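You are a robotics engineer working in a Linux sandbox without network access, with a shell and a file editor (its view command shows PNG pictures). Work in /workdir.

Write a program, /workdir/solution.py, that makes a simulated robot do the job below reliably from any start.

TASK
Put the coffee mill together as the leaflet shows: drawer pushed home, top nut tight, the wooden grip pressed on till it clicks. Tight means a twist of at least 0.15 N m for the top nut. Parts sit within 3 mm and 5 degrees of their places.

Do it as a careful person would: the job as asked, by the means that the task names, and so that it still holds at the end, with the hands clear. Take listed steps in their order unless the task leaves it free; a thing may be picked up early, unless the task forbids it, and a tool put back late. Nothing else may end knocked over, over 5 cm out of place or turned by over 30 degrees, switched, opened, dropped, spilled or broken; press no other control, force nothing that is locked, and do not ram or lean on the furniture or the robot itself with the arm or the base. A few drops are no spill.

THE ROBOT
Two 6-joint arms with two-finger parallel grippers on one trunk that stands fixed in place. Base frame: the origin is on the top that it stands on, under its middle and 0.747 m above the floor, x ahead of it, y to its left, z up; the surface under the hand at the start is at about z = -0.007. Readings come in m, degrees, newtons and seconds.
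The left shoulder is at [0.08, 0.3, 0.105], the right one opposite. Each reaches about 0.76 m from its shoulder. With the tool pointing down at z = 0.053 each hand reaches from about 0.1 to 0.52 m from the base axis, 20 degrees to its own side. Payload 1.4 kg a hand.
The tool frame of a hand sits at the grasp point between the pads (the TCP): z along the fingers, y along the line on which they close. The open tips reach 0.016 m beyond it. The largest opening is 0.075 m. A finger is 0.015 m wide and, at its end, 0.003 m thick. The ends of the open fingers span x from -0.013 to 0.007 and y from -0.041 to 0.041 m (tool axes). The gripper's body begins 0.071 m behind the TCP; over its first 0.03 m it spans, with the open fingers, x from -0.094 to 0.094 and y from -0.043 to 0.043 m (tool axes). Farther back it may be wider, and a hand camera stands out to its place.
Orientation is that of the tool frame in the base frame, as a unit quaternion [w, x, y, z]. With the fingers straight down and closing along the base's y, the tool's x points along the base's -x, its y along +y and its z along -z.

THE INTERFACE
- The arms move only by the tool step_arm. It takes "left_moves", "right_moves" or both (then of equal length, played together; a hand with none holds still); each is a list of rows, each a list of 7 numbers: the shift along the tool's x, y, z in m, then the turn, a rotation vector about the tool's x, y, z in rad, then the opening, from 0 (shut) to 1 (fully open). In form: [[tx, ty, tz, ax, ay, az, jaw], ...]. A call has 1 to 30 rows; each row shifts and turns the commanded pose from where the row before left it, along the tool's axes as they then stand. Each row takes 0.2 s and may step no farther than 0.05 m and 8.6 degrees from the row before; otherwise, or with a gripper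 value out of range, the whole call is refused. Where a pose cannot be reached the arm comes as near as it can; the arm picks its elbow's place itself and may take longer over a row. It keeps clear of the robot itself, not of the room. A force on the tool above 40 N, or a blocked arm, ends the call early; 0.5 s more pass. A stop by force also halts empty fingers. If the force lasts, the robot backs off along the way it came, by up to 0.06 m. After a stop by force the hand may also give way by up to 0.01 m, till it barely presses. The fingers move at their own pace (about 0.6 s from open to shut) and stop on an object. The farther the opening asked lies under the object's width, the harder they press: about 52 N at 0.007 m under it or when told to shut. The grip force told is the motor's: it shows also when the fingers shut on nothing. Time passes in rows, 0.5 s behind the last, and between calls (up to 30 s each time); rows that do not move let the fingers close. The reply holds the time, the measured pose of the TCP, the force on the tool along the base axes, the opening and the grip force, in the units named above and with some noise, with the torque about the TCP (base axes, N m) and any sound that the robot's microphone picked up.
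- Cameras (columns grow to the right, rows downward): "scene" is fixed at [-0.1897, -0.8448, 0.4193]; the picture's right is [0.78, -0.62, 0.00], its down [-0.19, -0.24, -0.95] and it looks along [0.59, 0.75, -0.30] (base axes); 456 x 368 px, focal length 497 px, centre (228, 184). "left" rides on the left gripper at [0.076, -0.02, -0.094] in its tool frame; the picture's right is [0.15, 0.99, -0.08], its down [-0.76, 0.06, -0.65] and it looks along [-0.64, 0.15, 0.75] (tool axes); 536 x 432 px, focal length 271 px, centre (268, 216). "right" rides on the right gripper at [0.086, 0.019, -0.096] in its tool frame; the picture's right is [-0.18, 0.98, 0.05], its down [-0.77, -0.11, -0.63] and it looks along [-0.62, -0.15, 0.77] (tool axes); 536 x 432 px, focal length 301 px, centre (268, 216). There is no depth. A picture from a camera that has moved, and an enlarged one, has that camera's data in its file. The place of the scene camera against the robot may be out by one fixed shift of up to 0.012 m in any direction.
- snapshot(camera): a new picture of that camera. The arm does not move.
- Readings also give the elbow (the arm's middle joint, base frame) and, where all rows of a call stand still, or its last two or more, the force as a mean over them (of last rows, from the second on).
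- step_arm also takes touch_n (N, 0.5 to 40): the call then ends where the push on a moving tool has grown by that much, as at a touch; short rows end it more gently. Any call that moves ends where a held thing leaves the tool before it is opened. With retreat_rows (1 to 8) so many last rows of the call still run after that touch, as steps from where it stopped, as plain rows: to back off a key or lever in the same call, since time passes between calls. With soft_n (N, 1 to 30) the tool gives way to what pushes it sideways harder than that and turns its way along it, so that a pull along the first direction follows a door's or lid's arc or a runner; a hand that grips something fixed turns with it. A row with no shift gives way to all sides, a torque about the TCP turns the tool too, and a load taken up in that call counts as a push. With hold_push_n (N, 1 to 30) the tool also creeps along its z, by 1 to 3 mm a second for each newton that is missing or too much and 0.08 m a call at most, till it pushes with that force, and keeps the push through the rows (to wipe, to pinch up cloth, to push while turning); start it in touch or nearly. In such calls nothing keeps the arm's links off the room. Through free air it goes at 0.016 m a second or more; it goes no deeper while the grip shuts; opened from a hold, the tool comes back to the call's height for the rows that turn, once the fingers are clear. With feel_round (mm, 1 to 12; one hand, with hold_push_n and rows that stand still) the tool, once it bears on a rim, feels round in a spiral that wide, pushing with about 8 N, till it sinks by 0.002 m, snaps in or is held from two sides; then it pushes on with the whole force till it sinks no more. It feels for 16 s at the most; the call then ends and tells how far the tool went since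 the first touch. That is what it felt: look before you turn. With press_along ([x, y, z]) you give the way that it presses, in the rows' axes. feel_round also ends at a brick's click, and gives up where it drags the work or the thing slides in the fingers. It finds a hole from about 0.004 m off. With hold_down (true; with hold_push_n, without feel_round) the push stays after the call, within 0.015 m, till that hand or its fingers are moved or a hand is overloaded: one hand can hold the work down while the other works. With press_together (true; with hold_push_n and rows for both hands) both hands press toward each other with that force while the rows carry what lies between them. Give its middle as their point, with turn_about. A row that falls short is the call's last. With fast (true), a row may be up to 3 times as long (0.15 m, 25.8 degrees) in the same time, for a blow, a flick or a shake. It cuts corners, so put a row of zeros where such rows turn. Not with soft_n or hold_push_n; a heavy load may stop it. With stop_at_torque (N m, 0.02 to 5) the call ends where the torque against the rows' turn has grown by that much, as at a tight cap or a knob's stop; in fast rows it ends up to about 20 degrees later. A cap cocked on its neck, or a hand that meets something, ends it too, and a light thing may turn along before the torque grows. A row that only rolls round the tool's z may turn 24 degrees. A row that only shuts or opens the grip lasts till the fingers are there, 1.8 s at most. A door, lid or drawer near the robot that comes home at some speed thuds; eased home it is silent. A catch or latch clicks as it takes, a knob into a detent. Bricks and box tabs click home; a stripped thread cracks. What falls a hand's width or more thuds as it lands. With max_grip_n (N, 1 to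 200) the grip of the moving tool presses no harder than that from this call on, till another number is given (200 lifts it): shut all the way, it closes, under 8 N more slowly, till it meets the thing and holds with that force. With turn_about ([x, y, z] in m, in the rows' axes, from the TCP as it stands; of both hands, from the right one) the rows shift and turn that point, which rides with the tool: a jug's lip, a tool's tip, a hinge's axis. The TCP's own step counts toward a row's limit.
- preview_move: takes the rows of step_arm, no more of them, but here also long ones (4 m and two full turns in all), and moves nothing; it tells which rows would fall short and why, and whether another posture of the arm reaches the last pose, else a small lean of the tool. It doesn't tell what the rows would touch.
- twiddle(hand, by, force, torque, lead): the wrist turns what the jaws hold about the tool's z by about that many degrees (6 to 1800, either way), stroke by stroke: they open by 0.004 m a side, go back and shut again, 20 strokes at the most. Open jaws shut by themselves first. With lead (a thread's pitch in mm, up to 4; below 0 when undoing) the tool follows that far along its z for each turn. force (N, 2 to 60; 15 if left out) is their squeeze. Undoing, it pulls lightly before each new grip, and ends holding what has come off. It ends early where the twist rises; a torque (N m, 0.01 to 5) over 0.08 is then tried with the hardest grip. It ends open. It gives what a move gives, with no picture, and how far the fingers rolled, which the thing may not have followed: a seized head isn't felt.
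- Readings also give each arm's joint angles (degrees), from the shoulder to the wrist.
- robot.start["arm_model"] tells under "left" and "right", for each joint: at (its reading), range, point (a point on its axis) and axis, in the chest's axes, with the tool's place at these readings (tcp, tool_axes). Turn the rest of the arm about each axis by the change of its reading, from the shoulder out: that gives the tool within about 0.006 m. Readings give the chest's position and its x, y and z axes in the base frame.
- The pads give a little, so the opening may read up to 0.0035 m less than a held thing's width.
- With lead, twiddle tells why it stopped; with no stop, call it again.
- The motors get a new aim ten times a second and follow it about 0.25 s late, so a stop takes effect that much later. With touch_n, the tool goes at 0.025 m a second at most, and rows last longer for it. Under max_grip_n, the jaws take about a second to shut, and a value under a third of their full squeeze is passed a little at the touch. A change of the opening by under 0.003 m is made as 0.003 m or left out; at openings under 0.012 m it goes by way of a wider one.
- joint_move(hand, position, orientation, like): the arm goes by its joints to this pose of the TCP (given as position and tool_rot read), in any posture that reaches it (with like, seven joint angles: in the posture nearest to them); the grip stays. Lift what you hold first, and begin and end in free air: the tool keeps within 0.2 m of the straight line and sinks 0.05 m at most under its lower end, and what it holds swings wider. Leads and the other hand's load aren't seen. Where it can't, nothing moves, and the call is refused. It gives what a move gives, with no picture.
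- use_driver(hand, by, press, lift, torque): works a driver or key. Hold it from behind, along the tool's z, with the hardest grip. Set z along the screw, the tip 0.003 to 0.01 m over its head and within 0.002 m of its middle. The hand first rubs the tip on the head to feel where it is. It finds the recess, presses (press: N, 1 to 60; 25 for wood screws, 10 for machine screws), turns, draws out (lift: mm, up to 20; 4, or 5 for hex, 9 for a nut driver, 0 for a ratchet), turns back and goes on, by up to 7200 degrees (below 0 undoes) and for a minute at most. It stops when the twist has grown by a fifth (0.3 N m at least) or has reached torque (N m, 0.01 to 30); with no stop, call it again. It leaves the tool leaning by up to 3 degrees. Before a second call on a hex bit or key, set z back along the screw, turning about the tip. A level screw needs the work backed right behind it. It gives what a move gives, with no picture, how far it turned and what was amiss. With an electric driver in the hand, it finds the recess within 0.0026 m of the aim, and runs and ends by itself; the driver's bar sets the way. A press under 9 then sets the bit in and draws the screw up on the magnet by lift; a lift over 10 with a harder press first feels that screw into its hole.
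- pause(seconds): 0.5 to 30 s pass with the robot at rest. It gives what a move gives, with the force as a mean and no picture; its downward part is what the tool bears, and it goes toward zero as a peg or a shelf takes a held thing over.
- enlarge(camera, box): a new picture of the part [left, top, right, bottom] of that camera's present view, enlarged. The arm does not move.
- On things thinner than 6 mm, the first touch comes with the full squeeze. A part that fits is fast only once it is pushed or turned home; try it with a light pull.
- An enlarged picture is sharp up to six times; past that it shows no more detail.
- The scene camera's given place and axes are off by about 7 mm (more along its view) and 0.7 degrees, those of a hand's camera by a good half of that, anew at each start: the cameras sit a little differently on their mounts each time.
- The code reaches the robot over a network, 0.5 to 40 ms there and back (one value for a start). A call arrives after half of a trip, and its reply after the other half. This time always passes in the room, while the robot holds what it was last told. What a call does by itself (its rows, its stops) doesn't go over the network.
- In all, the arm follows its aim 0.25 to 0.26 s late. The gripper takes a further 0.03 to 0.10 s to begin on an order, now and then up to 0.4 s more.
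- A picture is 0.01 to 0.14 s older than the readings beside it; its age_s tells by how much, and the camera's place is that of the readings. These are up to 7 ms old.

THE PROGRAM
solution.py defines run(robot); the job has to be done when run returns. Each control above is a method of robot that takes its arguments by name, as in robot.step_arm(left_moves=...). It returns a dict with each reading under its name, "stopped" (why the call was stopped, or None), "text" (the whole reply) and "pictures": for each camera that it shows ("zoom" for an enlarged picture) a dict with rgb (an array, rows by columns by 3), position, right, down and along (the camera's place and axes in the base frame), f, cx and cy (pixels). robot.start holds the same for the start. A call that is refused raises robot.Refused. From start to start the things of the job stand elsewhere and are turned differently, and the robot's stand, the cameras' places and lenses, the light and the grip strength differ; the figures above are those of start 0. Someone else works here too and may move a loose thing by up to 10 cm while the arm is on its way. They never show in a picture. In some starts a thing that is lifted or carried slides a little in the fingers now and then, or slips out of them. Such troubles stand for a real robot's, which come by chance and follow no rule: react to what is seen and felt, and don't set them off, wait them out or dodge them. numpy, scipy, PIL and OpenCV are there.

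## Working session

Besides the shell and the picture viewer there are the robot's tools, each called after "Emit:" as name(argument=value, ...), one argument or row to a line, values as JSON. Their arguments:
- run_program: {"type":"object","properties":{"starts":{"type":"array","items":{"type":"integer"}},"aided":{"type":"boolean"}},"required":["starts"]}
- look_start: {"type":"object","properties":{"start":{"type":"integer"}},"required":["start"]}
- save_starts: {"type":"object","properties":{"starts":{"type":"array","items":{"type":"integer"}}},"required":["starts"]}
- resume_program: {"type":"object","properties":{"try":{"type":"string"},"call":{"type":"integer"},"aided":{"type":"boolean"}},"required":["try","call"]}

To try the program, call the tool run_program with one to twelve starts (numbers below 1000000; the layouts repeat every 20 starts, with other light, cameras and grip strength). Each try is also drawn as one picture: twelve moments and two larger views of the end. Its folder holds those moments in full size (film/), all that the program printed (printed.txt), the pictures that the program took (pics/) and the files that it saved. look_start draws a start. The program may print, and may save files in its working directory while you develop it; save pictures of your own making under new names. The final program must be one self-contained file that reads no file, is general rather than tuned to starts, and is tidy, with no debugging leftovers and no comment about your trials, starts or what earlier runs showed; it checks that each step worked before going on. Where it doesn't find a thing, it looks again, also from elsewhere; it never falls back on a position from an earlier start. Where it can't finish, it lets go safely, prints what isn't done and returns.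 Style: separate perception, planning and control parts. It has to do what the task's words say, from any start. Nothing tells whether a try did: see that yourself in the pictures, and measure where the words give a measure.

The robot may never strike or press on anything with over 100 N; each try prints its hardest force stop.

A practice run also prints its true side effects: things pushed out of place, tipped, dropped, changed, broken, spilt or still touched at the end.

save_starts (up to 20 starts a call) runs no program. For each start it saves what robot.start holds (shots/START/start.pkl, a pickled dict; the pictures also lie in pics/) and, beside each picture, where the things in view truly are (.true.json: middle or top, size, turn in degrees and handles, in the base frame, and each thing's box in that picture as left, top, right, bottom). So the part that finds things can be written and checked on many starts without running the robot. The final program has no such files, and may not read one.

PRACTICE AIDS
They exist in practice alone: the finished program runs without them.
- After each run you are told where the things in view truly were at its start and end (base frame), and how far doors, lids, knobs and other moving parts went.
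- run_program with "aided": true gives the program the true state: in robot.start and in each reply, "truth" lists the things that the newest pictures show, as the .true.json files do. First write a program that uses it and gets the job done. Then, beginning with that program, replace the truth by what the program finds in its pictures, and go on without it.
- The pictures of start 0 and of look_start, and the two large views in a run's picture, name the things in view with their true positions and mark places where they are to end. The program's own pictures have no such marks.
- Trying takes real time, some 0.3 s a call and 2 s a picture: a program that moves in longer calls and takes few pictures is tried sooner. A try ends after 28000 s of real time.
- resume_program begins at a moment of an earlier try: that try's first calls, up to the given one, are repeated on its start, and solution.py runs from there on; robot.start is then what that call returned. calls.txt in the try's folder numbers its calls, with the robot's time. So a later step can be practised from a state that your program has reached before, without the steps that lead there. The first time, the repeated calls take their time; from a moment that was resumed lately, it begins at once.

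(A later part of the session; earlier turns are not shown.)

```bash
cd /workdir && cat src/60_control.py src/70_job.py
```

```text
# ---------------------------------------------------------------------------
# Control: moving soft, sticky joints
#
# A joint only moves once its aim is a dead band ahead of it, so every aim is
# led by that much in the sense in which the joint has to go. Slow aims make a
# joint stick and jump; small corrections are therefore given as short pulses.
# ---------------------------------------------------------------------------

DEAD_BAND = np.array([0.45, 0.4, 0.45, 0.6, 0.85, 0.6]) * DEG
DEAD_BAND_PER_LOAD = np.array([0, 0.09, 0.1, 0.5, 0.5, 0]) * DEG  # per N m of gravity torque
DROOP = np.array([0, -0.02, 0.05, 0.1, 0.55, 0]) * DEG  # per N m of gravity torque
STIFFNESS = np.array([80.0, 80.0, 80.0, 15.0, 15.0, 15.0])  # N m per radian
ROW_SHIFT, ROW_TURN, ROWS_PER_CALL = 0.048, 8.3 * DEG, 30
PULSE_SCATTER = np.array([0.14, 0.18, 0.22, 0.12, 0.1, 0.1]) * DEG
SHOULDER = np.eye(6)[1]


def read_pose(side, reply):
    pose = shift(reply[f"{side}_position"])
    pose[:3, :3] = Rotation.from_quat(np.roll(reply[f"{side}_tool_rot"], -1)).as_matrix()
    return pose


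def read_joints(side, reply):
    """The joint readings, refined by the tool's pose, which is told more finely."""
    sense = -SIDES[side]
    told = (np.delete(reply[f"{side}_joint angles"], 2) - [0, 0, 0, 0, 90, 0]) * [sense, 1, 1, 1, sense, sense] * DEG
    tool = tool_pose(told)
    weights = np.repeat([9, 0.8], 3)
    miss = pose_error(tool, inverse(ARM_BASES[side]) @ read_pose(side, reply), tool[:3, 3]) * weights
    slopes = jacobian(told, tool[:3, 3]) * weights[:, None]
    return told + np.linalg.solve(slopes.T @ slopes + np.eye(6), slopes.T @ miss)


def told_camera_pose(picture):
    pose = shift(picture["position"])
    axes = np.column_stack([picture[key] for key in ("right", "down", "along")])
    pose[:3, :3] = Rotation.from_matrix(axes).as_matrix()
    return pose


def paced(start, end, speed):
    """Joint angles, one set per row, that ease from start to end at a share of the top speed."""
    poses = tool_pose(np.linspace(start, end, 9))
    steps = np.array([to_twist(step) for step in inverse(poses[:-1]) @ poses[1:]])
    rows = 8 * max(norm(steps[:, :3], axis=1).max() / ROW_SHIFT, norm(steps[:, 3:], axis=1).max() / ROW_TURN)
    share = np.linspace(0, 1, int(1.5 * rows / speed) + 3)[1:, None]
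    return start + (end - start) * share ** 2 * (3 - 2 * share)


class Arm:
    """What the program knows of one arm: where it is and what it was last told."""

    def __init__(self, side, start):
        self.side = side
        mount = inverse(read_pose(side, start)) @ told_camera_pose(start["pictures"][side])
        self.calibration = Calibration(side, ARM_BASES[side], mount)
        self.read = self.aim = read_joints(side, start)
        self.play = np.zeros(6)  # on which side of its backlash each joint rests
        self.sense = np.zeros(6)  # on which side of its dead band each aim lies
        self.friction = np.ones(6)  # this arm's dead bands against the usual ones
        self.boost = np.full((2, 6), 0.6 * DEG)  # what a pulse needs beyond the dead band, down and up
        self.strain = np.zeros(6)  # extra lead that makes the tool push or carry
        self.gap = self.opening = start[f"{side}_grip_width"]
        self.load, self.hold = None, None  # the held body and its pose in the tool frame

    @property
    def q(self):
        return self.calibration.joints(self.read, self.play)

    @property
    def tool(self):
        return self.pose_at(self.q)

    @property
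    def jaw(self):
        return float(np.clip(self.opening / FULL_GAP, 0, 1))

    def pose_at(self, q):
        return self.calibration.base @ tool_pose(q)

    def joints_at(self, pose):
        return joints_for(inverse(self.calibration.base) @ pose)

    def slopes(self, point):
        """How each joint moves a point that rides on the tool, and turns the tool."""
        base = self.calibration.base
        return np.kron(np.eye(2), base[:3, :3]) @ jacobian(self.q, apply(inverse(base), point))

    def strain_for(self, point, force, torque=(0, 0, 0)):
        """The lead with which the tool exerts a force and a torque at a point."""
        return self.slopes(point).T @ np.r_[force, torque] / STIFFNESS

    def dead_band(self, q):
        return self.friction * (DEAD_BAND + DEAD_BAND_PER_LOAD * np.abs(gravity_torques(q)))

    def aim_for(self, q, sense):
        read = q - self.calibration.errors[:6]
        read += q - self.calibration.joints(read, np.where(sense, sense, self.play))
        return read + sense * self.dead_band(q) - DROOP * gravity_torques(q)

    def aims_along(self, path, strain):
        """The aims that lead the joints along a path, while the strain goes over to the given one."""
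        aims, self.sense = [], np.zeros(6)
        strains = np.linspace(self.strain, strain, len(path) + 1)[1:]
        for before, q, self.strain in zip([self.q, *path], path, strains):
            self.sense = np.clip(self.sense + (q - before) / (0.15 * DEG), -1, 1)
            aims.append(self.aim_for(q, self.sense) + self.strain)
        return aims

    def rows(self, aims):
        rows = []
        for before, after in itertools.pairwise(tool_pose(np.array([self.aim, *aims]))):
            twist = to_twist(inverse(before) @ after)
            pieces = 1 + int(max(norm(twist[:3]) / ROW_SHIFT, norm(twist[3:]) / ROW_TURN))
            for a, b in itertools.pairwise([before, *between(before, after, pieces)]):
                rows.append([*to_twist(inverse(a) @ b).tolist(), self.jaw])
        self.aim = aims[-1]
        return rows

    def update(self, reply):
        read = read_joints(self.side, reply)
        change = (read - self.read) * (np.abs(read - self.read) > 0.08 * DEG)
        self.play = np.where(np.abs(change) > 2 * DEG, self.sense, np.clip(self.play + change / BACKLASH, -1, 1))
        self.read, self.gap = read, reply[f"{self.side}_grip_width"]
        if self.load is not None:
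            self.load.pose = self.tool @ self.hold

    def learn(self):
        """After a move through free air, corrects the dead bands."""
        band = self.dead_band(self.q)
        lag = self.aim - self.strain - self.aim_for(self.q, np.zeros(6))
        dbg("learn", lag / DEG, self.sense, self.friction * 10, level=4)  #DBG
        surprise = np.clip(self.sense * lag / band - 1, -0.5, 0.5) * (np.abs(self.sense) == 1)
        self.friction = np.clip(self.friction * (1 + 0.1 * surprise), 0.6, 1.7)


class Rig:
    """The robot's two arms and hand cameras."""

    def __init__(self, robot):
        self.robot = robot
        self.arms = {side: Arm(side, robot.start) for side in SIDES}
        self.reply = robot.start

    def other(self, arm):
        return next(a for a in self.arms.values() if a is not arm)

    def send(self, aims, **options):
        """Plays one list of joint aims per arm; all motions come down to this."""
        rows = {arm: arm.rows(some) for arm, some in aims.items()}
        count = max(map(len, rows.values()))
        for arm, some in rows.items():
            some += [[0.0] * 6 + [arm.jaw]] * (count - len(some))
        for first in range(0, count, ROWS_PER_CALL):
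            moves = {f"{arm.side}_moves": some[first:first + ROWS_PER_CALL] for arm, some in rows.items()}
            self.reply = self.robot.step_arm(**moves, **options)
            if self.reply["stopped"]:
                break
        for arm in self.arms.values():
            arm.update(self.reply)
        if self.reply["stopped"]:
            for arm in aims:
                arm.aim, arm.strain = arm.read, np.zeros(6)
            raise Trouble(f"an arm was stopped: {self.reply['stopped']}")

    def drive(self, paths, strain=None, **options):
        self.send({arm: arm.aims_along(path, arm.strain if strain is None else strain) for arm, path in paths.items()},
                  **options)
        dbg_state(self, paths)  #DBG

    def travel(self, routes, speed=0.9):
        """Takes one arm or both through free air, by way of some joint waypoints."""
        self.drive({arm: np.vstack([paced(a, b, speed) for a, b in itertools.pairwise([arm.q, *route])])
                    for arm, route in routes.items()})
        for arm, route in routes.items():
            arm.learn()
            if norm(arm.tool[:3, 3] - arm.pose_at(route[-1])[:3, 3]) > 0.03:
                raise Trouble(f"the {arm.side} arm didn't get where it was sent")

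    def slide(self, arm, pose, step=6 * MM, **options):
        """Moves the tool straight to a pose, by so much a row."""
        twist = to_twist(inverse(arm.tool) @ pose)
        path = arm.joints_at(between(arm.tool, pose, 1 + int(max(norm(twist[:3]), 0.08 * norm(twist[3:])) / step)))
        if not np.all((path > JOINT_MIN) & (path < JOINT_MAX)):
            raise Trouble(f"a pose is out of the {arm.side} arm's reach")
        self.drive({arm: path}, **options)

    def pulse(self, arm, nudge):
        """Kicks some joints on by a little, and learns how hard a kick each one needs."""
        before, arm.sense = arm.q, np.sign(nudge)
        side = (nudge > 0).astype(int), np.arange(6)
        peak = arm.aim_for(before + nudge, arm.sense) + arm.sense * arm.boost[side] + 0.3 * nudge
        self.send({arm: [peak + arm.strain, arm.aim_for(before + nudge, np.zeros(6)) + arm.strain]})
        short = (before + nudge - arm.q) * arm.sense
        dbg("pulse", nudge / DEG * 10, (arm.q - before) / DEG * 10, arm.boost[side] / DEG * 10, level=4)  #DBG
        gain = np.where(short > 0.7 * np.abs(nudge), 0.22 * DEG, np.clip(0.5 * short, -0.25 * DEG, 0.15 * DEG))
        arm.boost[side] = np.clip(arm.boost[side] + gain, -0.2 * DEG, 1.5 * DEG)

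    def trim(self, arm, pose, point, tolerance, tries=12, on_arc=False):
        """Nudges as few joints as will do, till a point on the tool and its turn are within tolerance.

        With `on_arc`, the arc on which the shoulder swings that point counts as the vertical.
        """
        rider = apply(inverse(pose), point)
        for count in range(tries):
            here = apply(arm.tool, rider)
            slopes, measure = arm.slopes(here), np.eye(6)
            if on_arc:
                measure[:2, 2] = -slopes[:2, 1] / slopes[2, 1]
            miss = measure @ pose_error(arm.tool, pose, here) / tolerance
            slopes = measure @ slopes / tolerance[:, None]
            dbg("trim", count, miss * tolerance / [MM, MM, MM, DEG, DEG, DEG], level=2)  #DBG
            if np.abs(miss).max() < 1:
                return True
            choices = []
            for chosen in list(itertools.product((0, 1), repeat=6))[1:]:
                nudge = np.linalg.lstsq(slopes * chosen, miss, rcond=1e-6)[0] * chosen
                choices.append((norm(miss - slopes @ nudge) ** 2 + norm(slopes * chosen * PULSE_SCATTER) ** 2, nudge))
            nudge = min(choices, key=lambda choice: choice[0])[1]
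            if np.abs(nudge).max() > 1.5 * DEG:
                self.drive({arm: np.linspace(arm.q, arm.q + nudge, 3)[1:]})
            else:
                self.pulse(arm, nudge)
        return False

    def relax(self, arm):
        """Takes the aim back to where the arm is, so that it pushes on nothing."""
        self.drive({arm: np.array([arm.q] * 2)}, strain=np.zeros(6))

    def set_gap(self, arm, opening, **options):
        arm.opening = opening
        self.drive({arm: np.array([arm.q] * 3)}, **options)

    def look(self, arm, points=None):
        """A picture from a hand's camera; with points, an enlarged one of just those."""
        state = arm.calibration, arm.read, arm.play, arm.gap
        if points is None:
            return View(self.robot.snapshot(camera=arm.side)["pictures"][arm.side], *state)
        whole = View(self.robot.start["pictures"][arm.side], *state)
        pixels = np.clip(whole.project(points)[0], 0, whole.size)
        half = whole.size * np.clip((np.ptp(pixels, axis=0) / whole.size).max() * 1.1 + 0.04, 1 / 6, 1) / 2
        middle = np.clip((pixels.min(0) + pixels.max(0)) / 2, half, whole.size - half)
        box = np.r_[middle - half, middle + half].round().astype(int).tolist()
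        return View(self.robot.enlarge(camera=arm.side, box=box)["pictures"]["zoom"], *state)
SURVEY = np.array([
    [0, 0, 80, 75, 0, 0], [40, -25, 100, 80, 15, 80], [35, -25, 110, 80, -50, 100], [5, -10, 105, 75, -40, 105],
    [5, -30, 115, 75, -60, 100], [-50, -20, 65, 80, -30, 105], [-65, -20, 110, 75, -60, 75], [-25, -10, 95, 45, 0, 0],
    [60, -15, 95, 75, 10, -65], [50, -20, 75, 80, -5, -105], [45, -35, 110, 75, -5, -110], [55, -30, 105, 80, 20, -90],
    [40, -10, 95, 75, 40, -95], [50, 15, 70, 75, 45, -105], [40, -5, 45, 75, 60, -105], [-5, 10, 75, 80, 50, -100],
    [-5, -15, 90, 80, 60, -100], [-20, -35, 110, 75, 50, -100], [-25, -25, 100, 80, 15, -105],
    [15, -35, 120, 80, 30, -105], [50, -35, 125, 65, 60, -90], [45, 0, 100, 40, 50, -100]]) * DEG


def mirrored(arm, q):
    """The left arm's joint angles, or their mirror image for the right arm."""
    sign = SIDES[arm.side]
    return q * [sign, 1, 1, 1, sign, sign]


class Job:
    def __init__(self, robot):
        self.rig, self.scene = Rig(robot), Scene()
        self.arms, self.parts = list(self.rig.arms.values()), self.scene.parts
        self.planner = Planner(self.scene, self.arms)

    def survey(self):
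        rig, views = self.rig, []
        views += [rig.look(arm) for arm in self.arms]
        rig.travel({arm: [arm.joints_at(lifted(arm.tool, 0.035) @ turn(1, -4 * DEG))] for arm in self.arms})
        for count, q in enumerate(SURVEY):
            for arm in self.arms:
                arm.opening = FULL_GAP * (count < 2)
            rig.travel({arm: [mirrored(arm, q)] for arm in self.arms})
            views += [rig.look(arm) for arm in self.arms]
        return views, calibrate(views)

    def go(self, arm, q):
        self.rig.travel({arm: self.planner.route(arm, q)})

    def watch(self, transfer, body):
        """Takes the idle arm out of the way, to where its camera sees the part's place from another side."""
        arm, helper = transfer.arm, self.rig.other(transfer.arm)
        tools = np.concatenate([[body.pose], transfer.stations]) @ transfer.grasp
        q = arm.joints_at(tools)
        swept = arm_balls(arm, np.vstack([np.linspace(q[0], q[1], 6), q[2:]]))[0].reshape(-1, 3)
        points = body.at(transfer.stations[max(len(transfer.stations) - 2, 0)]).skin()[:12]
        own = unit((tools[-1] @ arm.calibration.mount)[:3, 3] - tools[-1, :3, 3])
        helper.opening = 0
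        self.go(helper, self.planner.viewpoint(helper, points, 0.27, 25 * DEG, lambda d: -4 * (d @ own) ** 2,
                                               self.scene.stack[:1] * (body not in self.scene.stack), swept))

    def take(self, name, transfer):
        rig, arm, body = self.rig, transfer.arm, self.parts[name]
        dbg("take", name, arm.side, transfer.cost, arm.joints_at(np.concatenate([[body.pose], transfer.stations[[0, -1]]]) @ transfer.grasp).ravel() / DEG)  #DBG
        self.watch(transfer, body)
        height = hover_height(body, body.pose @ transfer.grasp)
        arm.opening = opening_for(transfer.width)
        self.go(arm, arm.joints_at(lifted(body.pose @ transfer.grasp, height)))
        if refit_loose(self.scene, body, [rig.look(arm, body.corners())]) < 0.3:
            raise Trouble(f"the {name} isn't where it was")
        tool = body.pose @ transfer.grasp
        pad = apply(tool, PAD)
        rig.trim(arm, lifted(tool, height - 5 * MM), pad + (height - 5 * MM) * UP, spread(2, 4, 2, 2))
        rig.slide(arm, lifted(tool, 3 * MM))
        rig.trim(arm, tool, pad, spread(1.2, 1.2, 1, 1))
        rig.set_gap(arm, 0)
        dbg("gap", arm.gap / MM, transfer.width / MM)  #DBG
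        if not -4.5 * MM < arm.gap - transfer.width < 2.5 * MM:
            raise Trouble(f"the fingers missed the {name}")
        arm.load, arm.hold = body, inverse(arm.tool) @ body.pose
        arm.hold[1, 3] -= apply(inverse(arm.tool), pad)[1]
        rig.slide(arm, lifted(arm.tool, height))
        if refit_held(self.scene, arm, [rig.look(arm, body.corners())]).support() < 0.25:
            raise Trouble(f"the {name} isn't in the hand")

    def sight(self, arm, points, targets):
        views = [self.rig.look(a, points) for a in self.arms]
        return refit_held(self.scene, arm, views, [self.parts[name] for name in targets])

    def bring(self, arm, pose, point, tolerance):
        """Trims the held part to a pose; the tolerance holds at a point (mm) of the part."""
        self.rig.trim(arm, pose @ inverse(arm.hold), arm.load.at(pose).point(point), tolerance)

    def release(self, arm):
        rig, body = self.rig, arm.load
        rig.relax(arm)
        arm.load = None
        rig.set_gap(arm, opening_for(arm.gap - 4 * MM))
        rig.slide(arm, lifted(arm.tool, hover_height(body, arm.tool)), step=10 * MM)

    def carry(self, name, transfer):
        rig, arm, body = self.rig, transfer.arm, self.parts[name]
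        self.take(name, transfer)
        self.go(arm, arm.joints_at(transfer.stations[0] @ transfer.grasp))
        self.bring(arm, lifted(transfer.stations[-1], 8 * MM), (0, 0, 0), spread(3, 3, 1.5, 2))
        rig.slide(arm, lifted(transfer.stations[-1], -3 * MM) @ inverse(arm.hold), step=3 * MM)
        self.release(arm)
        body.pose = settled(body.at(aligned(body.pose, transfer.stations[-1][:3, 2])))
        refit_loose(self.scene, body, [rig.look(arm, body.corners())])

    def insert_drawer(self):
        rig, mill, drawer = self.rig, self.parts["mill"], self.parts["drawer"]
        transfer = self.planner.fitting("drawer")
        arm = transfer.arm
        out = drawer_out(mill, transfer.stations[-1])
        self.take("drawer", transfer)
        self.go(arm, arm.joints_at(transfer.stations[0] @ transfer.grasp))
        rig.slide(arm, drawer_pose(mill, 112, 3) @ inverse(arm.hold))
        for gap, tolerance in ((108, spread(2, 2, 1.5, 1.5)), (101, spread(0.8, 0.6, 0.8, 0.8))):
            self.sight(arm, np.vstack([drawer.corners(), mill.point([(-55, -53, 80), (55, -53, 80)])]), ["mill"])
            self.bring(arm, drawer_pose(mill, gap, 1.6), (0, DRAWER_LENGTH, 16), tolerance)
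        for depth in (88, 60, out):
            rig.slide(arm, drawer_pose(mill, depth, 1.2) @ inverse(arm.hold), step=4 * MM)
            dbg("out", drawer_out(mill, drawer.pose), depth)  #DBG
        self.release(arm)

    def push_drawer(self, arm):
        rig, mill, drawer = self.rig, self.parts["mill"], self.parts["drawer"]
        pusher = shift(np.array([0, -17.4, 10]) * MM) @ turn(2, -np.pi / 2) @ turn(1, 45 * DEG) @ turn(0, np.pi) @ shift([3 * MM, 0, -TIP])
        views = [rig.look(a, np.vstack([drawer.corners(), mill.corners()])) for a in self.arms]
        Fit([drawer, mill], views, [Freedom([drawer], spread(2, 2, 3, 1)), *camera_freedoms(views)]).run()
        dbg(dbg_true("drawer"), drawer_out(mill, drawer.pose))  #DBG
        arm.opening = 6 * MM
        self.go(arm, arm.joints_at(drawer_pose(mill, 55, 8) @ pusher))
        tool = drawer_pose(mill, 40) @ pusher
        rig.trim(arm, tool, tool[:3, 3], spread(1, 2, 2, 2))
        for out in (10, -4, -10):
            rig.slide(arm, drawer_pose(mill, out) @ pusher, step=3 * MM)
        rig.slide(arm, drawer_pose(mill, 25, 20) @ pusher)
        drawer.pose = drawer_pose(mill, 0)
        views = [rig.look(a, mill.corners()) for a in self.arms]
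        Fit([drawer, mill], views, [Freedom([drawer], spread(2, 1, 1, 1)), *camera_freedoms(views)]).run()
        dbg(dbg_true("drawer"), drawer_out(mill, drawer.pose))  #DBG
        self.scene.stack.append(drawer)

    def entry(self, name, transfer_yaw, above):
        """The part's pose when it is so far (mm) above the narrow place that it has to pass."""
        mouth, target, point = GATES[name]
        mill = self.parts["mill"]
        pose = mill.pose @ turn(2, transfer_yaw)
        pose[:3, 3] = self.parts[target].point(point)
        return pose @ shift([0, 0, (above - mouth) * MM * mill.scale])

    def offer(self, name):
        rig, body, mill = self.rig, self.parts[name], self.parts["mill"]
        transfer = self.planner.fitting(name)
        arm = transfer.arm
        self.take(name, transfer)
        self.go(arm, arm.joints_at(transfer.stations[0] @ transfer.grasp))
        return transfer

    def lower(self, name, transfer):
        rig, body, mill, arm = self.rig, self.parts[name], self.parts["mill"], transfer.arm
        yaw = heading((inverse(mill.pose) @ transfer.stations[-1])[:3, 0])
        mouth, target, point = GATES[name]
        for station in transfer.stations[1:-1]:
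            rig.slide(arm, station @ inverse(arm.hold))
        for above in {"shaft": (42, 2.5)}.get(name, (6, 2.5)):
            focus = np.vstack([body.corners(), self.parts[target].point(np.add(point, [(25, 25, -30), (-25, -25, -30), (25, -25, 0), (-25, 25, 0)]))])
            self.sight(arm, focus, [target])
            pose = self.entry(name, yaw, above)
            if norm(pose[:3, 3] - body.pose[:3, 3]) > 12 * MM:
                rig.slide(arm, lifted(pose, 4 * MM) @ inverse(arm.hold))
            fine = above < 3
            if fine:
                arc = arm.slopes(body.point((0, 0, mouth)))[:3, 1]
                pose = shift(np.r_[arc[:2] / arc[2] * above * MM, 0]) @ pose
            rig.trim(arm, pose @ inverse(arm.hold), body.at(pose).point((0, 0, mouth)),
                     spread(0.45, 1.5, 0.8, 1) if fine else spread(1.5, 2, 1, 1), on_arc=fine)
        swing = -8 * MM / arm.slopes(body.point((0, 0, mouth)))[2, 1]
        rig.drive({arm: np.linspace(arm.q, arm.q + SHOULDER * swing, 5)[1:]})
        dbg("gate", (body.pose - self.entry(name, yaw, 0))[:3, 3] / MM, dbg_true(name))  #DBG
        home = stacked(mill, [SEATED[name]], np.array([yaw]))[0, 0]
        if name == "grip":
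            home[:2, 3] = self.entry(name, yaw, 0)[:2, 3]
        while True:
            before = body.pose[2, 3]
            height = max(before - home[2, 3] - 20 * MM, -5 * MM)
            rig.slide(arm, lifted(home, height) @ inverse(arm.hold), step=3 * MM)
            dbg("down", (body.pose - home)[:3, 3] / MM)  #DBG
            if height < 0 or before - body.pose[2, 3] < 5 * MM:
                break

    def check(self, name):
        body = self.parts[name]
        views = [self.rig.look(a, body.corners()) for a in self.arms]
        Fit([body, *self.scene.stack], views, [Freedom([body], spread(1, 2, 2, yaw_spread(body, 4))), Freedom([*self.scene.stack, body], spread(2, 0, 0, 1)), *camera_freedoms(views, spread(1.5, 1.5, 0.2, 0.2))]).run()
        dbg("check", name, to_twist(inverse(self.parts["mill"].pose) @ body.pose)[:3] / MM / body.scale, lean(body.pose) / DEG, dbg_true(name))  #DBG
        self.scene.stack.append(body)
```

```bash
cd /workdir && cat dev/harness.py dev/t.py dev/aid.py dev/draw.py build.py solution.py; cat lg py; cat tmp/ov.py tmp/ld.py tmp/mont.py
```

```text
"""dev only: logging, overlays, checkpoints"""
import sys,os,pickle,time,traceback,copy,glob
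import lib,draw,aid
from lib import *
np.set_printoptions(precision=1,suppress=True,linewidth=200)
class Proxy:
    def __init__(s,robot,n=0): s.r=robot; s.n=n; s.start=robot.start; s.Refused=robot.Refused; s.truth={}; s.t=0; s.last=robot.start; s.note(robot.start)
    def note(s,r):
        s.t=r.get('t',s.t)
        for t in r.get('truth',[]): s.truth[t['name'] if t['name'] not in('tube cap','leaflet') else (t['name'],*np.round(t['centre'],2))]=t
    def __getattr__(s,name):
        if name.startswith('__'): raise AttributeError(name)
        def f(**k):
            s.n+=1
            r=getattr(s.r,name)(**k); s.note(r); s.last=r
            odd=[l for l in r['text'].split('\n') if l.strip() and not l.startswith(('t:','left_','right_','chest','truth','left joints allow','right joints allow'))]
            if name not in('snapshot','enlarge') and odd and odd!=['Done.']: dbg('TEXT',' | '.join(odd)[:400],level=2)
            return r
        return f
P=None; LOG=None; NFIT=[0]; KEEP=os.environ.get('KEEP',1)
def fmt(x): return '%.2f'%x if isinstance(x,(float,np.floating)) else str(x)
def dbg(*a,level=1):
    line='%d %.0fs '%(P.n,P.t)+' '.join(map(fmt,a))
    LOG.write(line+'\n'); LOG.flush()
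    if level<1: print(line)
def dbg_state(rig,paths):
    for arm,p in paths.items():
        r=rig.reply; T=arm.tool
        dbg('  ',arm.side[0],'at',T[:3,3]/MM,'miss',(T[:3,3]-arm.pose_at(p[-1])[:3,3])/MM,'dq',(arm.q-p[-1])/DEG,'F',np.array(r[arm.side+'_ft_force']),'gap %.1f'%(arm.gap/MM),level=3)
def name_of(b): return next((n for n,s in SHAPES.items() if s is b.shape),'x')
def dbg_fit(fit):
    NFIT[0]+=1; tag='f%04d_%d_%s'%(P.n,NFIT[0],'_'.join(name_of(b) for b in fit.bodies[:2]))
    dbg('fit',tag,' '.join('%s %.2f'%(name_of(b),fit.support(b)) for b in fit.bodies),'|',*[(fit.state*fit.spread)[6*k:6*k+6]/[MM,MM,MM,DEG,DEG,DEG] for k in range(min(4,len(fit.freedoms)))],level=2)
    if len(fit.views)<=5:
        cv2.imwrite(tag+'.jpg',draw.pack([draw.overlay(fit,v) for v in fit.views],1700)[...,::-1],[cv2.IMWRITE_JPEG_QUALITY,90])
class Pk(pickle.Pickler):
    def persistent_id(s,o):
        if isinstance(o,Proxy): return 'robot'
        if isinstance(o,Shape): return next((n for n,x in SHAPES.items() if x is o),None)
class Un(pickle.Unpickler):
    def persistent_load(s,i): return P if i=='robot' else SHAPES[i]
def _vs(self): return {**self.__dict__,'cache':{}}
lib.View.__getstate__=_vs
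def dbg_mark(job,name):
    dbg('MARK',name,level=1)
    Pk(open('ck_%04d.pkl'%P.n,'wb')).dump((job,P.truth,{k:v for k,v in P.start.items()}))
def rel(name,ref='mill'):
    """true pose of a part against the mill, from the truth (mm, deg)"""
    if not P.truth: return ''
    t,m=P.truth[aid.NAMES[name]],P.truth[aid.NAMES[ref]]; M=aid.truth_body(ref,m,m['size'][2]/.103)
    return 'TRUE %s c=%s yaw %.0f tilt %.0f z %s'%(name,apply(inverse(M.pose),t['centre'])/MM,wrap(t['yaw']-m['yaw'],360),t.get('tilt',0),(np.array(t['foot_top_z'])-m['foot_top_z'][0])/MM)
def begin(robot,resume=None):
    global P,LOG
    P=Proxy(robot,resume[1] if resume else 0); LOG=open('log.txt','w')
    lib.dbg,lib.dbg_fit,lib.dbg_state,lib.dbg_mark,lib.dbg_true=dbg,dbg_fit,dbg_state,dbg_mark,rel
    if not hasattr(lib,'_patched'): draw.patch(lib); lib._patched=1
    if resume:
        job,P.truth,P.start=Un(open(glob.glob('/workdir/runs/%03d*/ck_%04d.pkl'%resume if isinstance(resume[0],int) else '/workdir/runs/%s/ck_%04d.pkl'%resume)[0],'rb')).load()
        return P,job
    return P,None
import harness as H, aid
from lib import *
from harness import dbg,dbg_mark,rel
def start(robot,resume=None):
    P,job=H.begin(robot,resume)
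    if job is None:
        job=Job(P); views,pts=job.survey(); aid.find(job.scene,views,P.truth,pts)
        job.scene.level(views,[a.calibration for a in job.arms]); job.scene.stack.append(job.parts['mill']); dbg_mark(job,'surveyed')
    return P,job
"""dev only: initial guesses from the truth"""
import lib,time
from lib import *
NAMES={'mill':'mill body','drawer':'mill drawer','holder':'burr holder','shaft':'burr shaft','ring':'ring burr','hopper':'copper hopper','lid':'hopper lid','collar':'thrust collar','crank':'crank','nut':'top nut','grip':'crank grip'}
def truth_body(n,t,s):
    sh=SHAPES[n]; T=shift(t['centre'])@turn(2,t['yaw']*DEG)
    if n=='grip': T=T@turn(1,77*DEG)
    return Body(sh,T@shift(-(sh.low+sh.high)/2*s),s)
class BoxRoom:
    def __init__(self,truth,P):
        H=np.zeros((100,180))
        X,Y=np.meshgrid(np.arange(100)*.01-.15,np.arange(180)*.01-.9,indexing='ij')
        for k,t in truth.items():
            if t['name'] in NAMES.values() or t['name']=='leaflet': continue
            c,s=np.cos(t['yaw']*DEG),np.sin(t['yaw']*DEG); dx,dy=X-t['centre'][0],Y-t['centre'][1]
            m=(abs(c*dx+s*dy)<t['size'][0]/2+.003)&(abs(c*dy-s*dx)<t['size'][1]/2+.003); H[m]=np.maximum(H[m],t['foot_top_z'][1]+.005)
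        for k,t in truth.items():
            if t['name']=='leaflet':
                c,s=np.cos(t['yaw']*DEG),np.sin(t['yaw']*DEG); dx,dy=X-t['centre'][0],Y-t['centre'][1]; u=(c*dy-s*dx)/t['size'][1]+.5
                m=(abs(c*dx+s*dy)<t['size'][0]/2)&(u>0)&(u<1); H[m]=np.maximum(H[m],u[m]*t['foot_top_z'][1]+.01)
        self.D=ndimage.distance_transform_edt(np.arange(60)*.01>=H[...,None])*.01-.005
    def distance(self,p):
        return ndimage.map_coordinates(self.D,np.moveaxis((p+[.15,.9,0])/.01,-1,0),order=1,mode='nearest')
    def bare(self,p): return np.minimum(self.distance(p+[0,0,.004]),.42-abs(p[:,1]))
def find(scene,views,truth,P):
    for n,N in NAMES.items():
        best=None
        for a in (np.arange(8)*45*DEG if n=='grip' else [0]):
            t=dict(truth[N]); t['yaw']+=a/DEG; b=truth_body(n,t,1.)
            vs=sorted([v for v in views if v.contains(v.project(b.corners().mean(0))[0],10)],key=lambda v:norm(v.pose[:3,3]-b.pose[:3,3]))[:10]
            F=Fit([b],vs,[Freedom([b],spread(6,3,0,20 if n=='grip' else 2),b.corners().mean(0))],scale_spread=.015*(n=='mill')).run()
            if best is None or F.support()>best[0]: best=F.support(),b
        scene.parts[n]=best[1]; lib.dbg('found',n,'%.2f'%best[0],best[1].pose[:3,3]/MM,level=2)
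    for b in scene.parts.values(): b.scale=scene.parts['mill'].scale
    scene.room=BoxRoom(truth,P)
import cv2,numpy as np
def overlay(fit,view,k=1,gam=.7,crop=False):
    im=(255*(view.rgb/255)**gam).astype(np.uint8); im=cv2.resize(im,None,fx=k,fy=k,interpolation=cv2.INTER_CUBIC); i=0; allp=[]
    for b,v,l in fit.outlines:
        n=len(l.points)
        if v is view:
            import lib
            e=b.shape.edges
            st=getattr(fit,'last',None)
            px=l.pixels+l.normals*((fit.slopes[i:i+n]@st)[:,None] if st is not None else 0); allp.append(px)
            for p,h in zip((px+.5)*k-.5,fit.hits[i:i+n]): cv2.circle(im,(int(p[0]*16),int(p[1]*16)),14,(0,255,0) if h>.5 else (255,0,255),-1,cv2.LINE_AA,4)
        i+=n
    if crop and allp:
        p=np.vstack(allp)*k; a=np.maximum(p.min(0)-15,0).astype(int); b=(p.max(0)+15).astype(int); im=im[a[1]:b[1],a[0]:b[0]]
    return im
def pack(ims,W=1900):
    rows=[[]]
    for i in ims:
        if rows[-1] and sum(j.shape[1] for j in rows[-1])+i.shape[1]>W: rows.append([])
        rows[-1].append(i)
    out=[]
    for r in rows:
        h=max(i.shape[0] for i in r); out.append(np.hstack([np.pad(i,((0,h-i.shape[0]),(0,0),(0,0))) for i in r]))
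    W=max(a.shape[1] for a in out)
    return np.vstack([np.pad(a,((0,0),(0,W-a.shape[1]),(0,0))) for a in out])
def patch(lib):
    old=lib.Fit.move
    def move(self,step): self.last=step; old(self,step)
    lib.Fit.move=move
"""build.py -> dev/lib.py (with #DBG lines); build.py final -> solution.py without them."""
import glob,sys,re
text='\n\n'.join(open(f).read().rstrip('\n')+'\n' for f in sorted(glob.glob('/workdir/src/*.py')))
open('/workdir/dev/lib.py','w').write(text+'\n\ndef dbg(*a,**k): pass\n\n\ndef dbg_fit(*a,**k): pass\n\n\ndef dbg_state(*a,**k): pass\ndef dbg_mark(*a,**k): pass\ndef dbg_true(*a,**k): return str()\n')
if sys.argv[1:]==['final']:
    open('/workdir/solution.py','w').write(''.join(l for l in text.splitlines(True) if '#DBG' not in l))
import sys; sys.path.insert(0,'/workdir/dev')
from t import *
import pickle
def run(robot):
    P,_=H.begin(robot); job=Job(P); job.views,job.pts=job.survey(); P.snapshot(camera='scene'); dbg_mark(job,'survey')
    rig=job.rig; arm=job.arms[0]
    try:
        r=P.joint_move(hand='left',position=rig.reply['left_position'],orientation=rig.reply['left_tool_rot']); b=arm.read; arm.update(r); arm.aim=arm.read
        dbg('jm',(arm.read-b)/DEG,r['t']-rig.reply['t'])
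    except P.Refused as e: dbg('refused',str(e))
    for q in SURVEY[-2:-8:-1]: rig.travel({arm:[q]})
#!/bin/bash
# lg RUN FROMCALL [grep -v pattern]
awk -v n=${2:-0} '$1>=n' $(ls -d /workdir/runs/$1* | head -1)/log.txt | grep -Ev "^[0-9]+ [0-9]+s (learn|pulse${3:+|$3})" | sed -E 's/  */ /g; s/\[ /[/g; s/ \]/]/g; s/ [0-9]+s / /; s/([ [-])0\.([0-9])/\1.\2/g; s/-?0\.([] ])/0\1/g' | cut -c1-${W:-200}
#!/bin/bash
PYTHONPATH=/workdir/dev:$PYTHONPATH exec python3 "$@"
import sys,glob,cv2,numpy as np
sys.path.insert(0,'/workdir/dev'); import draw
run=sorted(glob.glob('/workdir/runs/%s*'%sys.argv[1]))[0]
ims=[cv2.imread(f) for c in sys.argv[2:] for f in sorted(glob.glob('%s/f%04d_*.jpg'%(run,int(c))))]
cv2.imwrite('/workdir/tmp/m.png',draw.pack(ims,1650))
import harness as H,glob,lib
from lib import *
def load(run,call):
    job,truth,start=H.Un(open(glob.glob('/workdir/runs/%03d*/ck_%04d.pkl'%(run,call))[0],'rb')).load()
    return job
import sys
from PIL import Image, ImageDraw
import os
out=sys.argv[1]; cols=int(sys.argv[2]); fs=sys.argv[3:]
sc=float(os.environ.get('SC',1))
ims=[Image.open(f).convert('RGB') for f in fs]
if sc!=1: ims=[i.resize((int(i.width*sc),int(i.height*sc)),Image.LANCZOS) for i in ims]
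g=float(os.environ.get('GAM',1))
if g!=1: ims=[i.point(lambda v:255*(v/255)**g) for i in ims]
w=max(i.width for i in ims); h=max(i.height for i in ims)
M=Image.new('RGB',(w*cols,h*((len(ims)+cols-1)//cols)))
for k,(i,f) in enumerate(zip(ims,fs)):
    ImageDraw.Draw(i).text((3,3),os.path.basename(f)[:-4],fill='yellow'); M.paste(i,((k%cols)*w,(k//cols)*h))
M.save(out)
```

```bash
cd /workdir && for r in 025 027 028 030; do echo "#### $r"; cat runs/${r}_start6/solution.py; done; cat tmp/ortho.py; cat tmp/sv.py
```

```text
#### 025
import sys; sys.path.insert(0,'/workdir/dev')
from t import *
def run(robot):
    P,job=start(robot,(23,408)); rig=job.rig; nut=job.parts['nut']; arm,oth=job.arms
    back=heading(arm.calibration.base[:3,3]-nut.pose[:3,3]); a=heading(oth.calibration.base[:3,3]-nut.pose[:3,3])+25*DEG
    post=lambda r: pinch(nut.pose[:3,3]*[1,1,0]+[r*np.cos(a),r*np.sin(a),.172],a-5*DEG,75*DEG)
    def tool(y): return pinch(nut.point((0,0,5)),back+np.asarray(y)*DEG,np.full(np.shape(y),30*DEG))
    arm.opening=41*MM
    rig.slide(arm,lifted(tool(0),20*MM)); rig.slide(arm,tool(0))
    job.go(oth,oth.joints_at(post(.11))); rig.slide(oth,post(.066))
    y0=0
    for k in range(10):
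        rig.drive({arm:arm.joints_at(tool(np.linspace(y0,52,2+int((52-y0)/8))[1:]))})
        T=tool(52); rig.trim(arm,T,apply(T,PAD),spread(1,1.2,1.5,3))
        arm.opening=0; rig.drive({arm:np.array([arm.q]*5)},max_grip_n=15)
        rig.drive({arm:arm.joints_at(tool(np.linspace(52,-52,15)[1:]))}); dbg('torque',np.array(rig.reply['left_wrist_torque'])*100,rig.reply['right_ft_force'],rig.reply['left_gripper_force'])
        rig.relax(arm); rig.set_gap(arm,41*MM); y0=-52
        v=rig.look(oth,np.vstack([nut.corners(),job.parts['collar'].corners()]))
        dbg(rel('nut'),rel('crank'),P.truth['mill body']['centre'])
    dbg_mark(job,'strokes')
#### 027
import sys; sys.path.insert(0,'/workdir/dev')
from t import *
import pickle
def run(robot):
    P,job=start(robot,(26,721)); rig=job.rig; nut=job.parts['nut']; arm,oth=job.arms
    back=heading(arm.calibration.base[:3,3]-nut.pose[:3,3])
    def tool(y): return pinch(nut.point((0,0,5)),back+np.asarray(y)*DEG,np.full(np.shape(y),30*DEG))
    y0=-52
    rig.drive({arm:arm.joints_at(tool(np.linspace(y0,50,2+int((52-y0)/8))[1:]))})
    T=tool(50); rig.trim(arm,T,apply(T,PAD),spread(1.5,2,2,3),tries=3)
    arm.opening=0; rig.drive({arm:np.array([arm.q]*5)},max_grip_n=200)
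    for y in range(50,-50,-10):
        rig.drive({arm:arm.joints_at(tool(np.r_[np.linspace(y,y-10,5)[1:],[y-10]*3]))})
        v=rig.look(oth,np.vstack([nut.corners(),job.parts['collar'].corners()]))
        dbg('torque',np.array(rig.reply['left_wrist_torque'])*100,rig.reply['right_ft_force'],rig.reply['left_gripper_force'],'yaw %.1f'%(wrap(heading(arm.tool[:3,0])-back)/DEG),rel('nut'),rel('crank'))
        if y in(30,10): dbg_mark(job,'x')
        if rig.reply['left_wrist_torque'][2]>1.2: break
#### 028
import sys; sys.path.insert(0,'/workdir/dev')
from t import *
import pickle
def run(robot):
    P,job=start(robot,(27,736)); rig=job.rig; nut=job.parts['nut']; arm,oth=job.arms
    back=heading(arm.calibration.base[:3,3]-nut.pose[:3,3])
    def tool(y): return pinch(nut.point((0,0,5)),back+np.asarray(y)*DEG,np.full(np.shape(y),30*DEG))
    y0=0
    for k in range(3):
      rig.relax(arm); rig.set_gap(arm,41*MM)
      rig.drive({arm:arm.joints_at(tool(np.linspace(y0,50,2+int((52-y0)/8))[1:]))})
      T=tool(50); rig.trim(arm,T,apply(T,PAD),spread(1.5,2,2,3),tries=3)
      arm.opening=0; rig.drive({arm:np.array([arm.q]*5)},max_grip_n=200)
      for y in range(50,-50,-20):
        rig.drive({arm:arm.joints_at(tool(np.r_[np.linspace(y,y-20,7)[1:],[y-20]*3]))}); y0=y-20
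        v=rig.look(oth,np.vstack([nut.corners(),job.parts['collar'].corners()])); t=P.truth
        dbg('torque',np.array(rig.reply['left_wrist_torque'])*100,rig.reply['right_ft_force'],'yaw %.1f'%(wrap(heading(arm.tool[:3,0])-back)/DEG),[t[n]['yaw'] for n in ('top nut','crank','burr shaft','mill body')],t['top nut']['centre'],t['top nut']['tilt'])
        if rig.reply['left_wrist_torque'][2]>.9: break
      dbg_mark(job,'x')
#### 030
import sys; sys.path.insert(0,'/workdir/dev')
from t import *
def run(robot):
    P,job=start(robot,(29,821)); rig=job.rig; oth,arm=job.arms; crank=job.parts['crank']; grip=job.parts['grip']
    oth.opening=0
    job.go(oth,job.planner.viewpoint(oth,grip.skin()[:12],.33,10*DEG,blockers=job.scene.stack[:1]))
    c=(grip.point((0,0,34.4))+crank.point((80.2,0,0)))/2
    yaw,roll=(a.ravel() for a in np.meshgrid(ALL_ROUND,[np.pi/2,-np.pi/2]))
    T=shift(c)@turn(2,yaw)@turn(1,np.pi/2)@turn(2,roll)@shift(-PAD)
    q=arm.joints_at(np.stack([T,T@shift([0,0,-.04])])); room=joint_room(q).min(0); ok=np.flatnonzero(room>5*DEG)
    cl=np.min([job.planner.clearance(arm,x[ok],.075,part=grip) for x in q],0)
    dbg(yaw[ok]/DEG,roll[ok]/DEG,room[ok]/DEG,cl/MM)
    k=ok[np.argmax(room[ok]*(cl>.008))]; arm.opening=.075
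    job.go(arm,q[1,k]); rig.slide(arm,T[k]); rig.trim(arm,T[k],c,spread(1.2,1.2,2,2))
    dbg_mark(job,'clamp')
    for f in (5,12,25,45):
        arm.opening=0; rig.drive({arm:np.array([arm.q]*8)},max_grip_n=f)
        rig.look(oth,np.vstack([grip.corners(),crank.corners()])); dbg(f,rig.reply['right_gripper_force'],rel('grip'),rel('crank'))
    rig.look(arm,np.vstack([grip.corners(),crank.corners()]))
    rig.set_gap(arm,.075); rig.slide(arm,T[k]@shift([0,0,-.04])); job.scene.stack.remove(grip); job.check('grip')
from logs import *
def ortho(v,T,x0,x1,y0,y1,k,g=5):
    xs=np.arange(x0,x1,1/k); ys=np.arange(y1,y0,-1/k); X,Y=np.meshgrid(xs,ys)
    uv,_=v.project(apply(T,np.c_[X.ravel(),Y.ravel(),0*X.ravel()]*MM)); uv=uv.reshape(*X.shape,2).astype(np.float32)
    im=cv2.remap(v.rgb,uv,None,cv2.INTER_CUBIC); im=(255*(im/255)**.65).astype(np.uint8); o=im.copy()
    for x in range(int(np.ceil(x0/g)*g),int(x1),g):
        cv2.line(o,(int((x-x0)*k),0),(int((x-x0)*k),9999),(0,0,255) if x%(2*g) else (255,0,0))
        if x%(2*g)==0: cv2.putText(im,str(x),(int((x-x0)*k)+1,10),0,.35,(0,0,0)); cv2.putText(o,str(x),(int((x-x0)*k)+1,10),0,.35,(0,0,0))
    for y in range(int(np.ceil(y0/g)*g),int(y1),g):
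        cv2.line(o,(0,int((y1-y)*k)),(9999,int((y1-y)*k)),(0,0,255) if y%(2*g) else (255,0,0))
        if y%(2*g)==0: cv2.putText(im,str(y),(0,int((y1-y)*k)-1),0,.35,(0,0,0)); cv2.putText(o,str(y),(0,int((y1-y)*k)-1),0,.35,(0,0,0))
    return cv2.addWeighted(im,.75,o,.25,0)
def pack(ims,W=1900):
    rows=[[]]
    for i in ims:
        if sum(j.shape[1] for j in rows[-1])+i.shape[1]>W: rows.append([])
        rows[-1].append(i)
    out=[]
    for r in rows:
        h=max(i.shape[0] for i in r); a=np.hstack([np.pad(i,((0,h-i.shape[0]),(0,0),(0,0))) for i in r]); out.append(np.pad(a,((0,0),(0,W-a.shape[1]),(0,0))))
    return np.vstack(out)
def start6():
    V,cal,truth,log=load('006_start6'); _,c2,_,_=pickle.load(open('tmp/cal_005_start6.pkl','rb'))
    for h in SIDES: cal[h].errors=c2[h].errors
    for v in V: v.locate()
    return V,cal,truth
if __name__=='__main__':
    V,cal,truth=start6(); Z=lambda n:[v for v in V if v.tag==n and v.zoom]
    def side(v,n):
        t=truth[n]; c=np.r_[t['centre'][:2],t['foot_top_z'][0]]; return shift(c)@turn(2,heading(v.pose[:3,3]-c)+np.pi/2)@turn(0,np.pi/2)
    def top(n,z): t=truth[n]; return shift([*t['centre'][:2],-.001+z*MM])@turn(2,t['yaw']*DEG)
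    ims=[]
    for n,tag,box,k in [('copper hopper',None,(-48,48,-12,80),5),('hopper lid',None,(-48,48,-20,35),5),('burr shaft','tip',(-12,12,105,148),10),('burr shaft','cone',(-20,20,10,58),9),('ring burr',None,(-32,32,-10,32),7),('top nut',None,(-16,16,-8,26),9),('thrust collar',None,(-18,18,-8,20),9)]:
        v=Z(tag or n)[2]; ims.append(ortho(v,side(v,n),*box,k))
    ims.append(ortho(Z('crank grip')[0],top('crank grip',12),-22,22,-22,22,8))
    ims.append(ortho(Z('ring burr')[0],top('ring burr',21),-32,32,-25,25,6))
    ims.append(ortho(Z('crank')[0],top('crank',11),-58,58,-18,18,6))
    ims.append(ortho(Z('mill drawer')[0],top('mill drawer',35)@turn(2,np.pi/2),-65,65,-36,36,4.5))
    ims.append(ortho(Z('seat')[0],top('mill body',103),-32,32,-32,32,6))
    cv2.imwrite('tmp/m.png',pack(ims)[...,::-1])
    for n,t in truth.items(): print(n,t['size'],t['foot_top_z']) if isinstance(n,str) else 0
import sys; sys.path.insert(0,'dev')
from lib import *
np.set_printoptions(precision=2,suppress=True,linewidth=200)
rng=np.random.default_rng(0); h='left'
al=unit(np.array([-.645,.13,.755])); ri=unit(np.array([.15,.99,-.04])); ri=unit(ri-al*(ri@al))
X=shift([.08,-.016,-.095]); X[:3,:3]=np.c_[ri,np.cross(al,ri),al]
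Q=np.round(rng.uniform([-75,-40,30,10,-65,-110],[85,45,130,80,65,110],(200000,6))/5)*5*DEG
T=tool_pose(h,Q); pts=apply(T,[[0,0,.016],[.1,0,-.095],[-.095,.05,-.05],[-.095,-.05,-.05],[0,.05,-.07],[0,-.05,-.07],[-.044,0,-.2]])
ap=arm_points(h,Q)
ok=(pts[...,2].min(1)>0.2)&((pts[...,0]-0.35*pts[...,2]).max(1)<0.37)&(pts[...,1].min(1)>0.06)&(pts[...,0].min(1)>0.09)&(pts[...,1].max(1)<0.62)
# clear of own upper arm/forearm
def seg(p,a,b):
    d=b-a; t=np.clip(((p-a[:,None])*d[:,None]).sum(-1)/(d*d).sum(-1)[:,None],0,1); return norm(p-a[:,None]-t[...,None]*d[:,None],axis=-1).min(1)
ok&=(seg(pts,ap[:,0],ap[:,1])>0.1)&(seg(pts[:,:2],ap[:,1],ap[:,2])>0.09)
C=T@X; ok&=C[:,2,2]<-0.3
Q,C=Q[ok][:3000],C[ok][:3000]; print(len(Q))
def vis(C,P):
    c=apply(inverse(C),P); u=c[...,:2]/c[...,2:]*290
    return (c[...,2]>0.05)&(abs(u[...,0])<255)&(u[...,1]>-205)&(u[...,1]<130)&~((u[...,1]>-25)&(abs(u[...,0])<25+0.6*(u[...,1]+25))),c
G=np.array([[x,y,0] for x in np.arange(-.04,.69,.04) for y in np.arange(-.66,.67,.04)])
mirror=np.array([np.argmin(norm(G-g*[1,-1,1],axis=1)) for g in G])
v,c=vis(C,G); d=norm(c,axis=-1); qual=v*(C[:,2,3][:,None]/d)**2*np.minimum(1,(0.42/d)**2)
L=np.array([[0.49+0.5*z,y,z] for y in np.linspace(-.17,.17,5) for z in (0.03,.12,.2)]+[[.35,.4,.01],[.3,.1,.02],[.3,-.2,.02]])
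vl,cl=vis(C,L)
def campar(q,C):
    J=jacobian(h,q,C[:3,3]); R=C[:3,:3].T; return np.c_[np.r_[R@J[:3],R@J[3:]],np.eye(6)]
INF=[]
for q,Ck,m,c in zip(Q,C,vl,cl):
    A=campar(q,Ck); H=np.zeros((12+3*len(L)+6,)*2)
    for k in np.where(m)[0]:
        p=c[k]; Jc=np.array([[1,0,-p[0]/p[2]],[0,1,-p[1]/p[2]]])/p[2]*270/(0.25 if k<15 else .6)
        Jp=np.c_[-Jc,np.cross(Jc,p)]; row=np.zeros((2,len(H))); row[:,:12]=Jp@A; row[:,12+3*k:15+3*k]=Jc@Ck[:3,:3].T; row[:,-6:]=Jp@A[:,:6]; H+=row.T@row
    H[-6:,-6:]+=np.eye(6)/(0.07*DEG)**2; INF.append(H[:-6,:-6]-H[:-6,-6:]@np.linalg.solve(H[-6:,-6:],H[-6:,:-6]))
INF=np.array(INF)
H=np.diag(1/np.r_[0.1*DEG,[1.5*DEG]*5,[.004]*3,[.4*DEG]*3,[1]*(3*len(L))]**2)
W=[]
for p,pit,yaw in [([.33,0,.2],155,-45),([.33,0,.1],155,-45),([.3,.2,0],175,40),([.45,.3,0],170,-60),([.2,.1,0],175,-50)]:
    Tt=shift(p)@turn(2,yaw*DEG)@turn(1,pit*DEG); J=jacobian(h,joints_for(h,Tt),np.array(p)); W.append(np.c_[J*[[1]]*np.r_[1,1,1,.2,.2,.2][:,None],np.zeros((6,6))])
W=np.vstack(W)*1000
cov=np.zeros(len(G)); S=[]
def cost(H,cov):
    Cv=np.linalg.inv(H)[...,:12,:12]; e=np.sqrt(np.einsum('ij,...jk,ik->...',W,Cv,W)/5); return e,np.exp(-(cov+cov[...,mirror])*1.2).mean(-1)
for rnd in range(50):
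    if len(S)==20: i=S.pop(0); H=H-INF[i]; cov=cov-qual[i]
    e,u=cost(H+INF,cov+qual); pen=np.array([0.05*np.sum(norm(Q[S]-q,axis=1)<0.5) if S else 0 for q in Q]); i=np.argmin(np.log(e)*1.6+np.log(u)*0.5+pen); S.append(i); H=H+INF[i]; cov=cov+qual[i]
print(cost(H,cov)); print((cov+cov[mirror]).reshape(-1,34)[::2,17::2])
q=np.array([0,0,80,75,0,0])*DEG; best=None
for t in range(300):
    o=list(rng.permutation(S)); ln=lambda o:np.abs(np.diff(np.r_[[q],Q[o]],axis=0)).max(1).sum()
    imp=True
    while imp:
        imp=False
        for a in range(20):
            for b in range(a+2,21):
                n=o[:a]+o[a:b][::-1]+o[b:]
                if ln(n)<ln(o)-1e-9: o=n; imp=True
    if best is None or ln(o)<ln(best): best=o
    if t>20: break
print(ln(best)/DEG); print(np.round(Q[best]/DEG).astype(int).tolist()); print(vl[best].sum(1))
P=np.r_[[q],Q[best]]
for a,b in zip(P,P[1:]):
    qq=np.linspace(a,b,20); p=apply(tool_pose(h,qq),[[0,0,.016],[.1,0,-.095],[-.095,.05,-.05],[-.095,-.05,-.05],[0,.05,-.07],[0,-.05,-.07],[-.044,0,-.2]]); ap=arm_points(h,qq)
    print(np.array([p[...,2].min(),(p[...,0]-.35*p[...,2]).max(),p[...,1].min(),p[...,0].min(),seg(p,ap[:,0],ap[:,1]).min()]))
```

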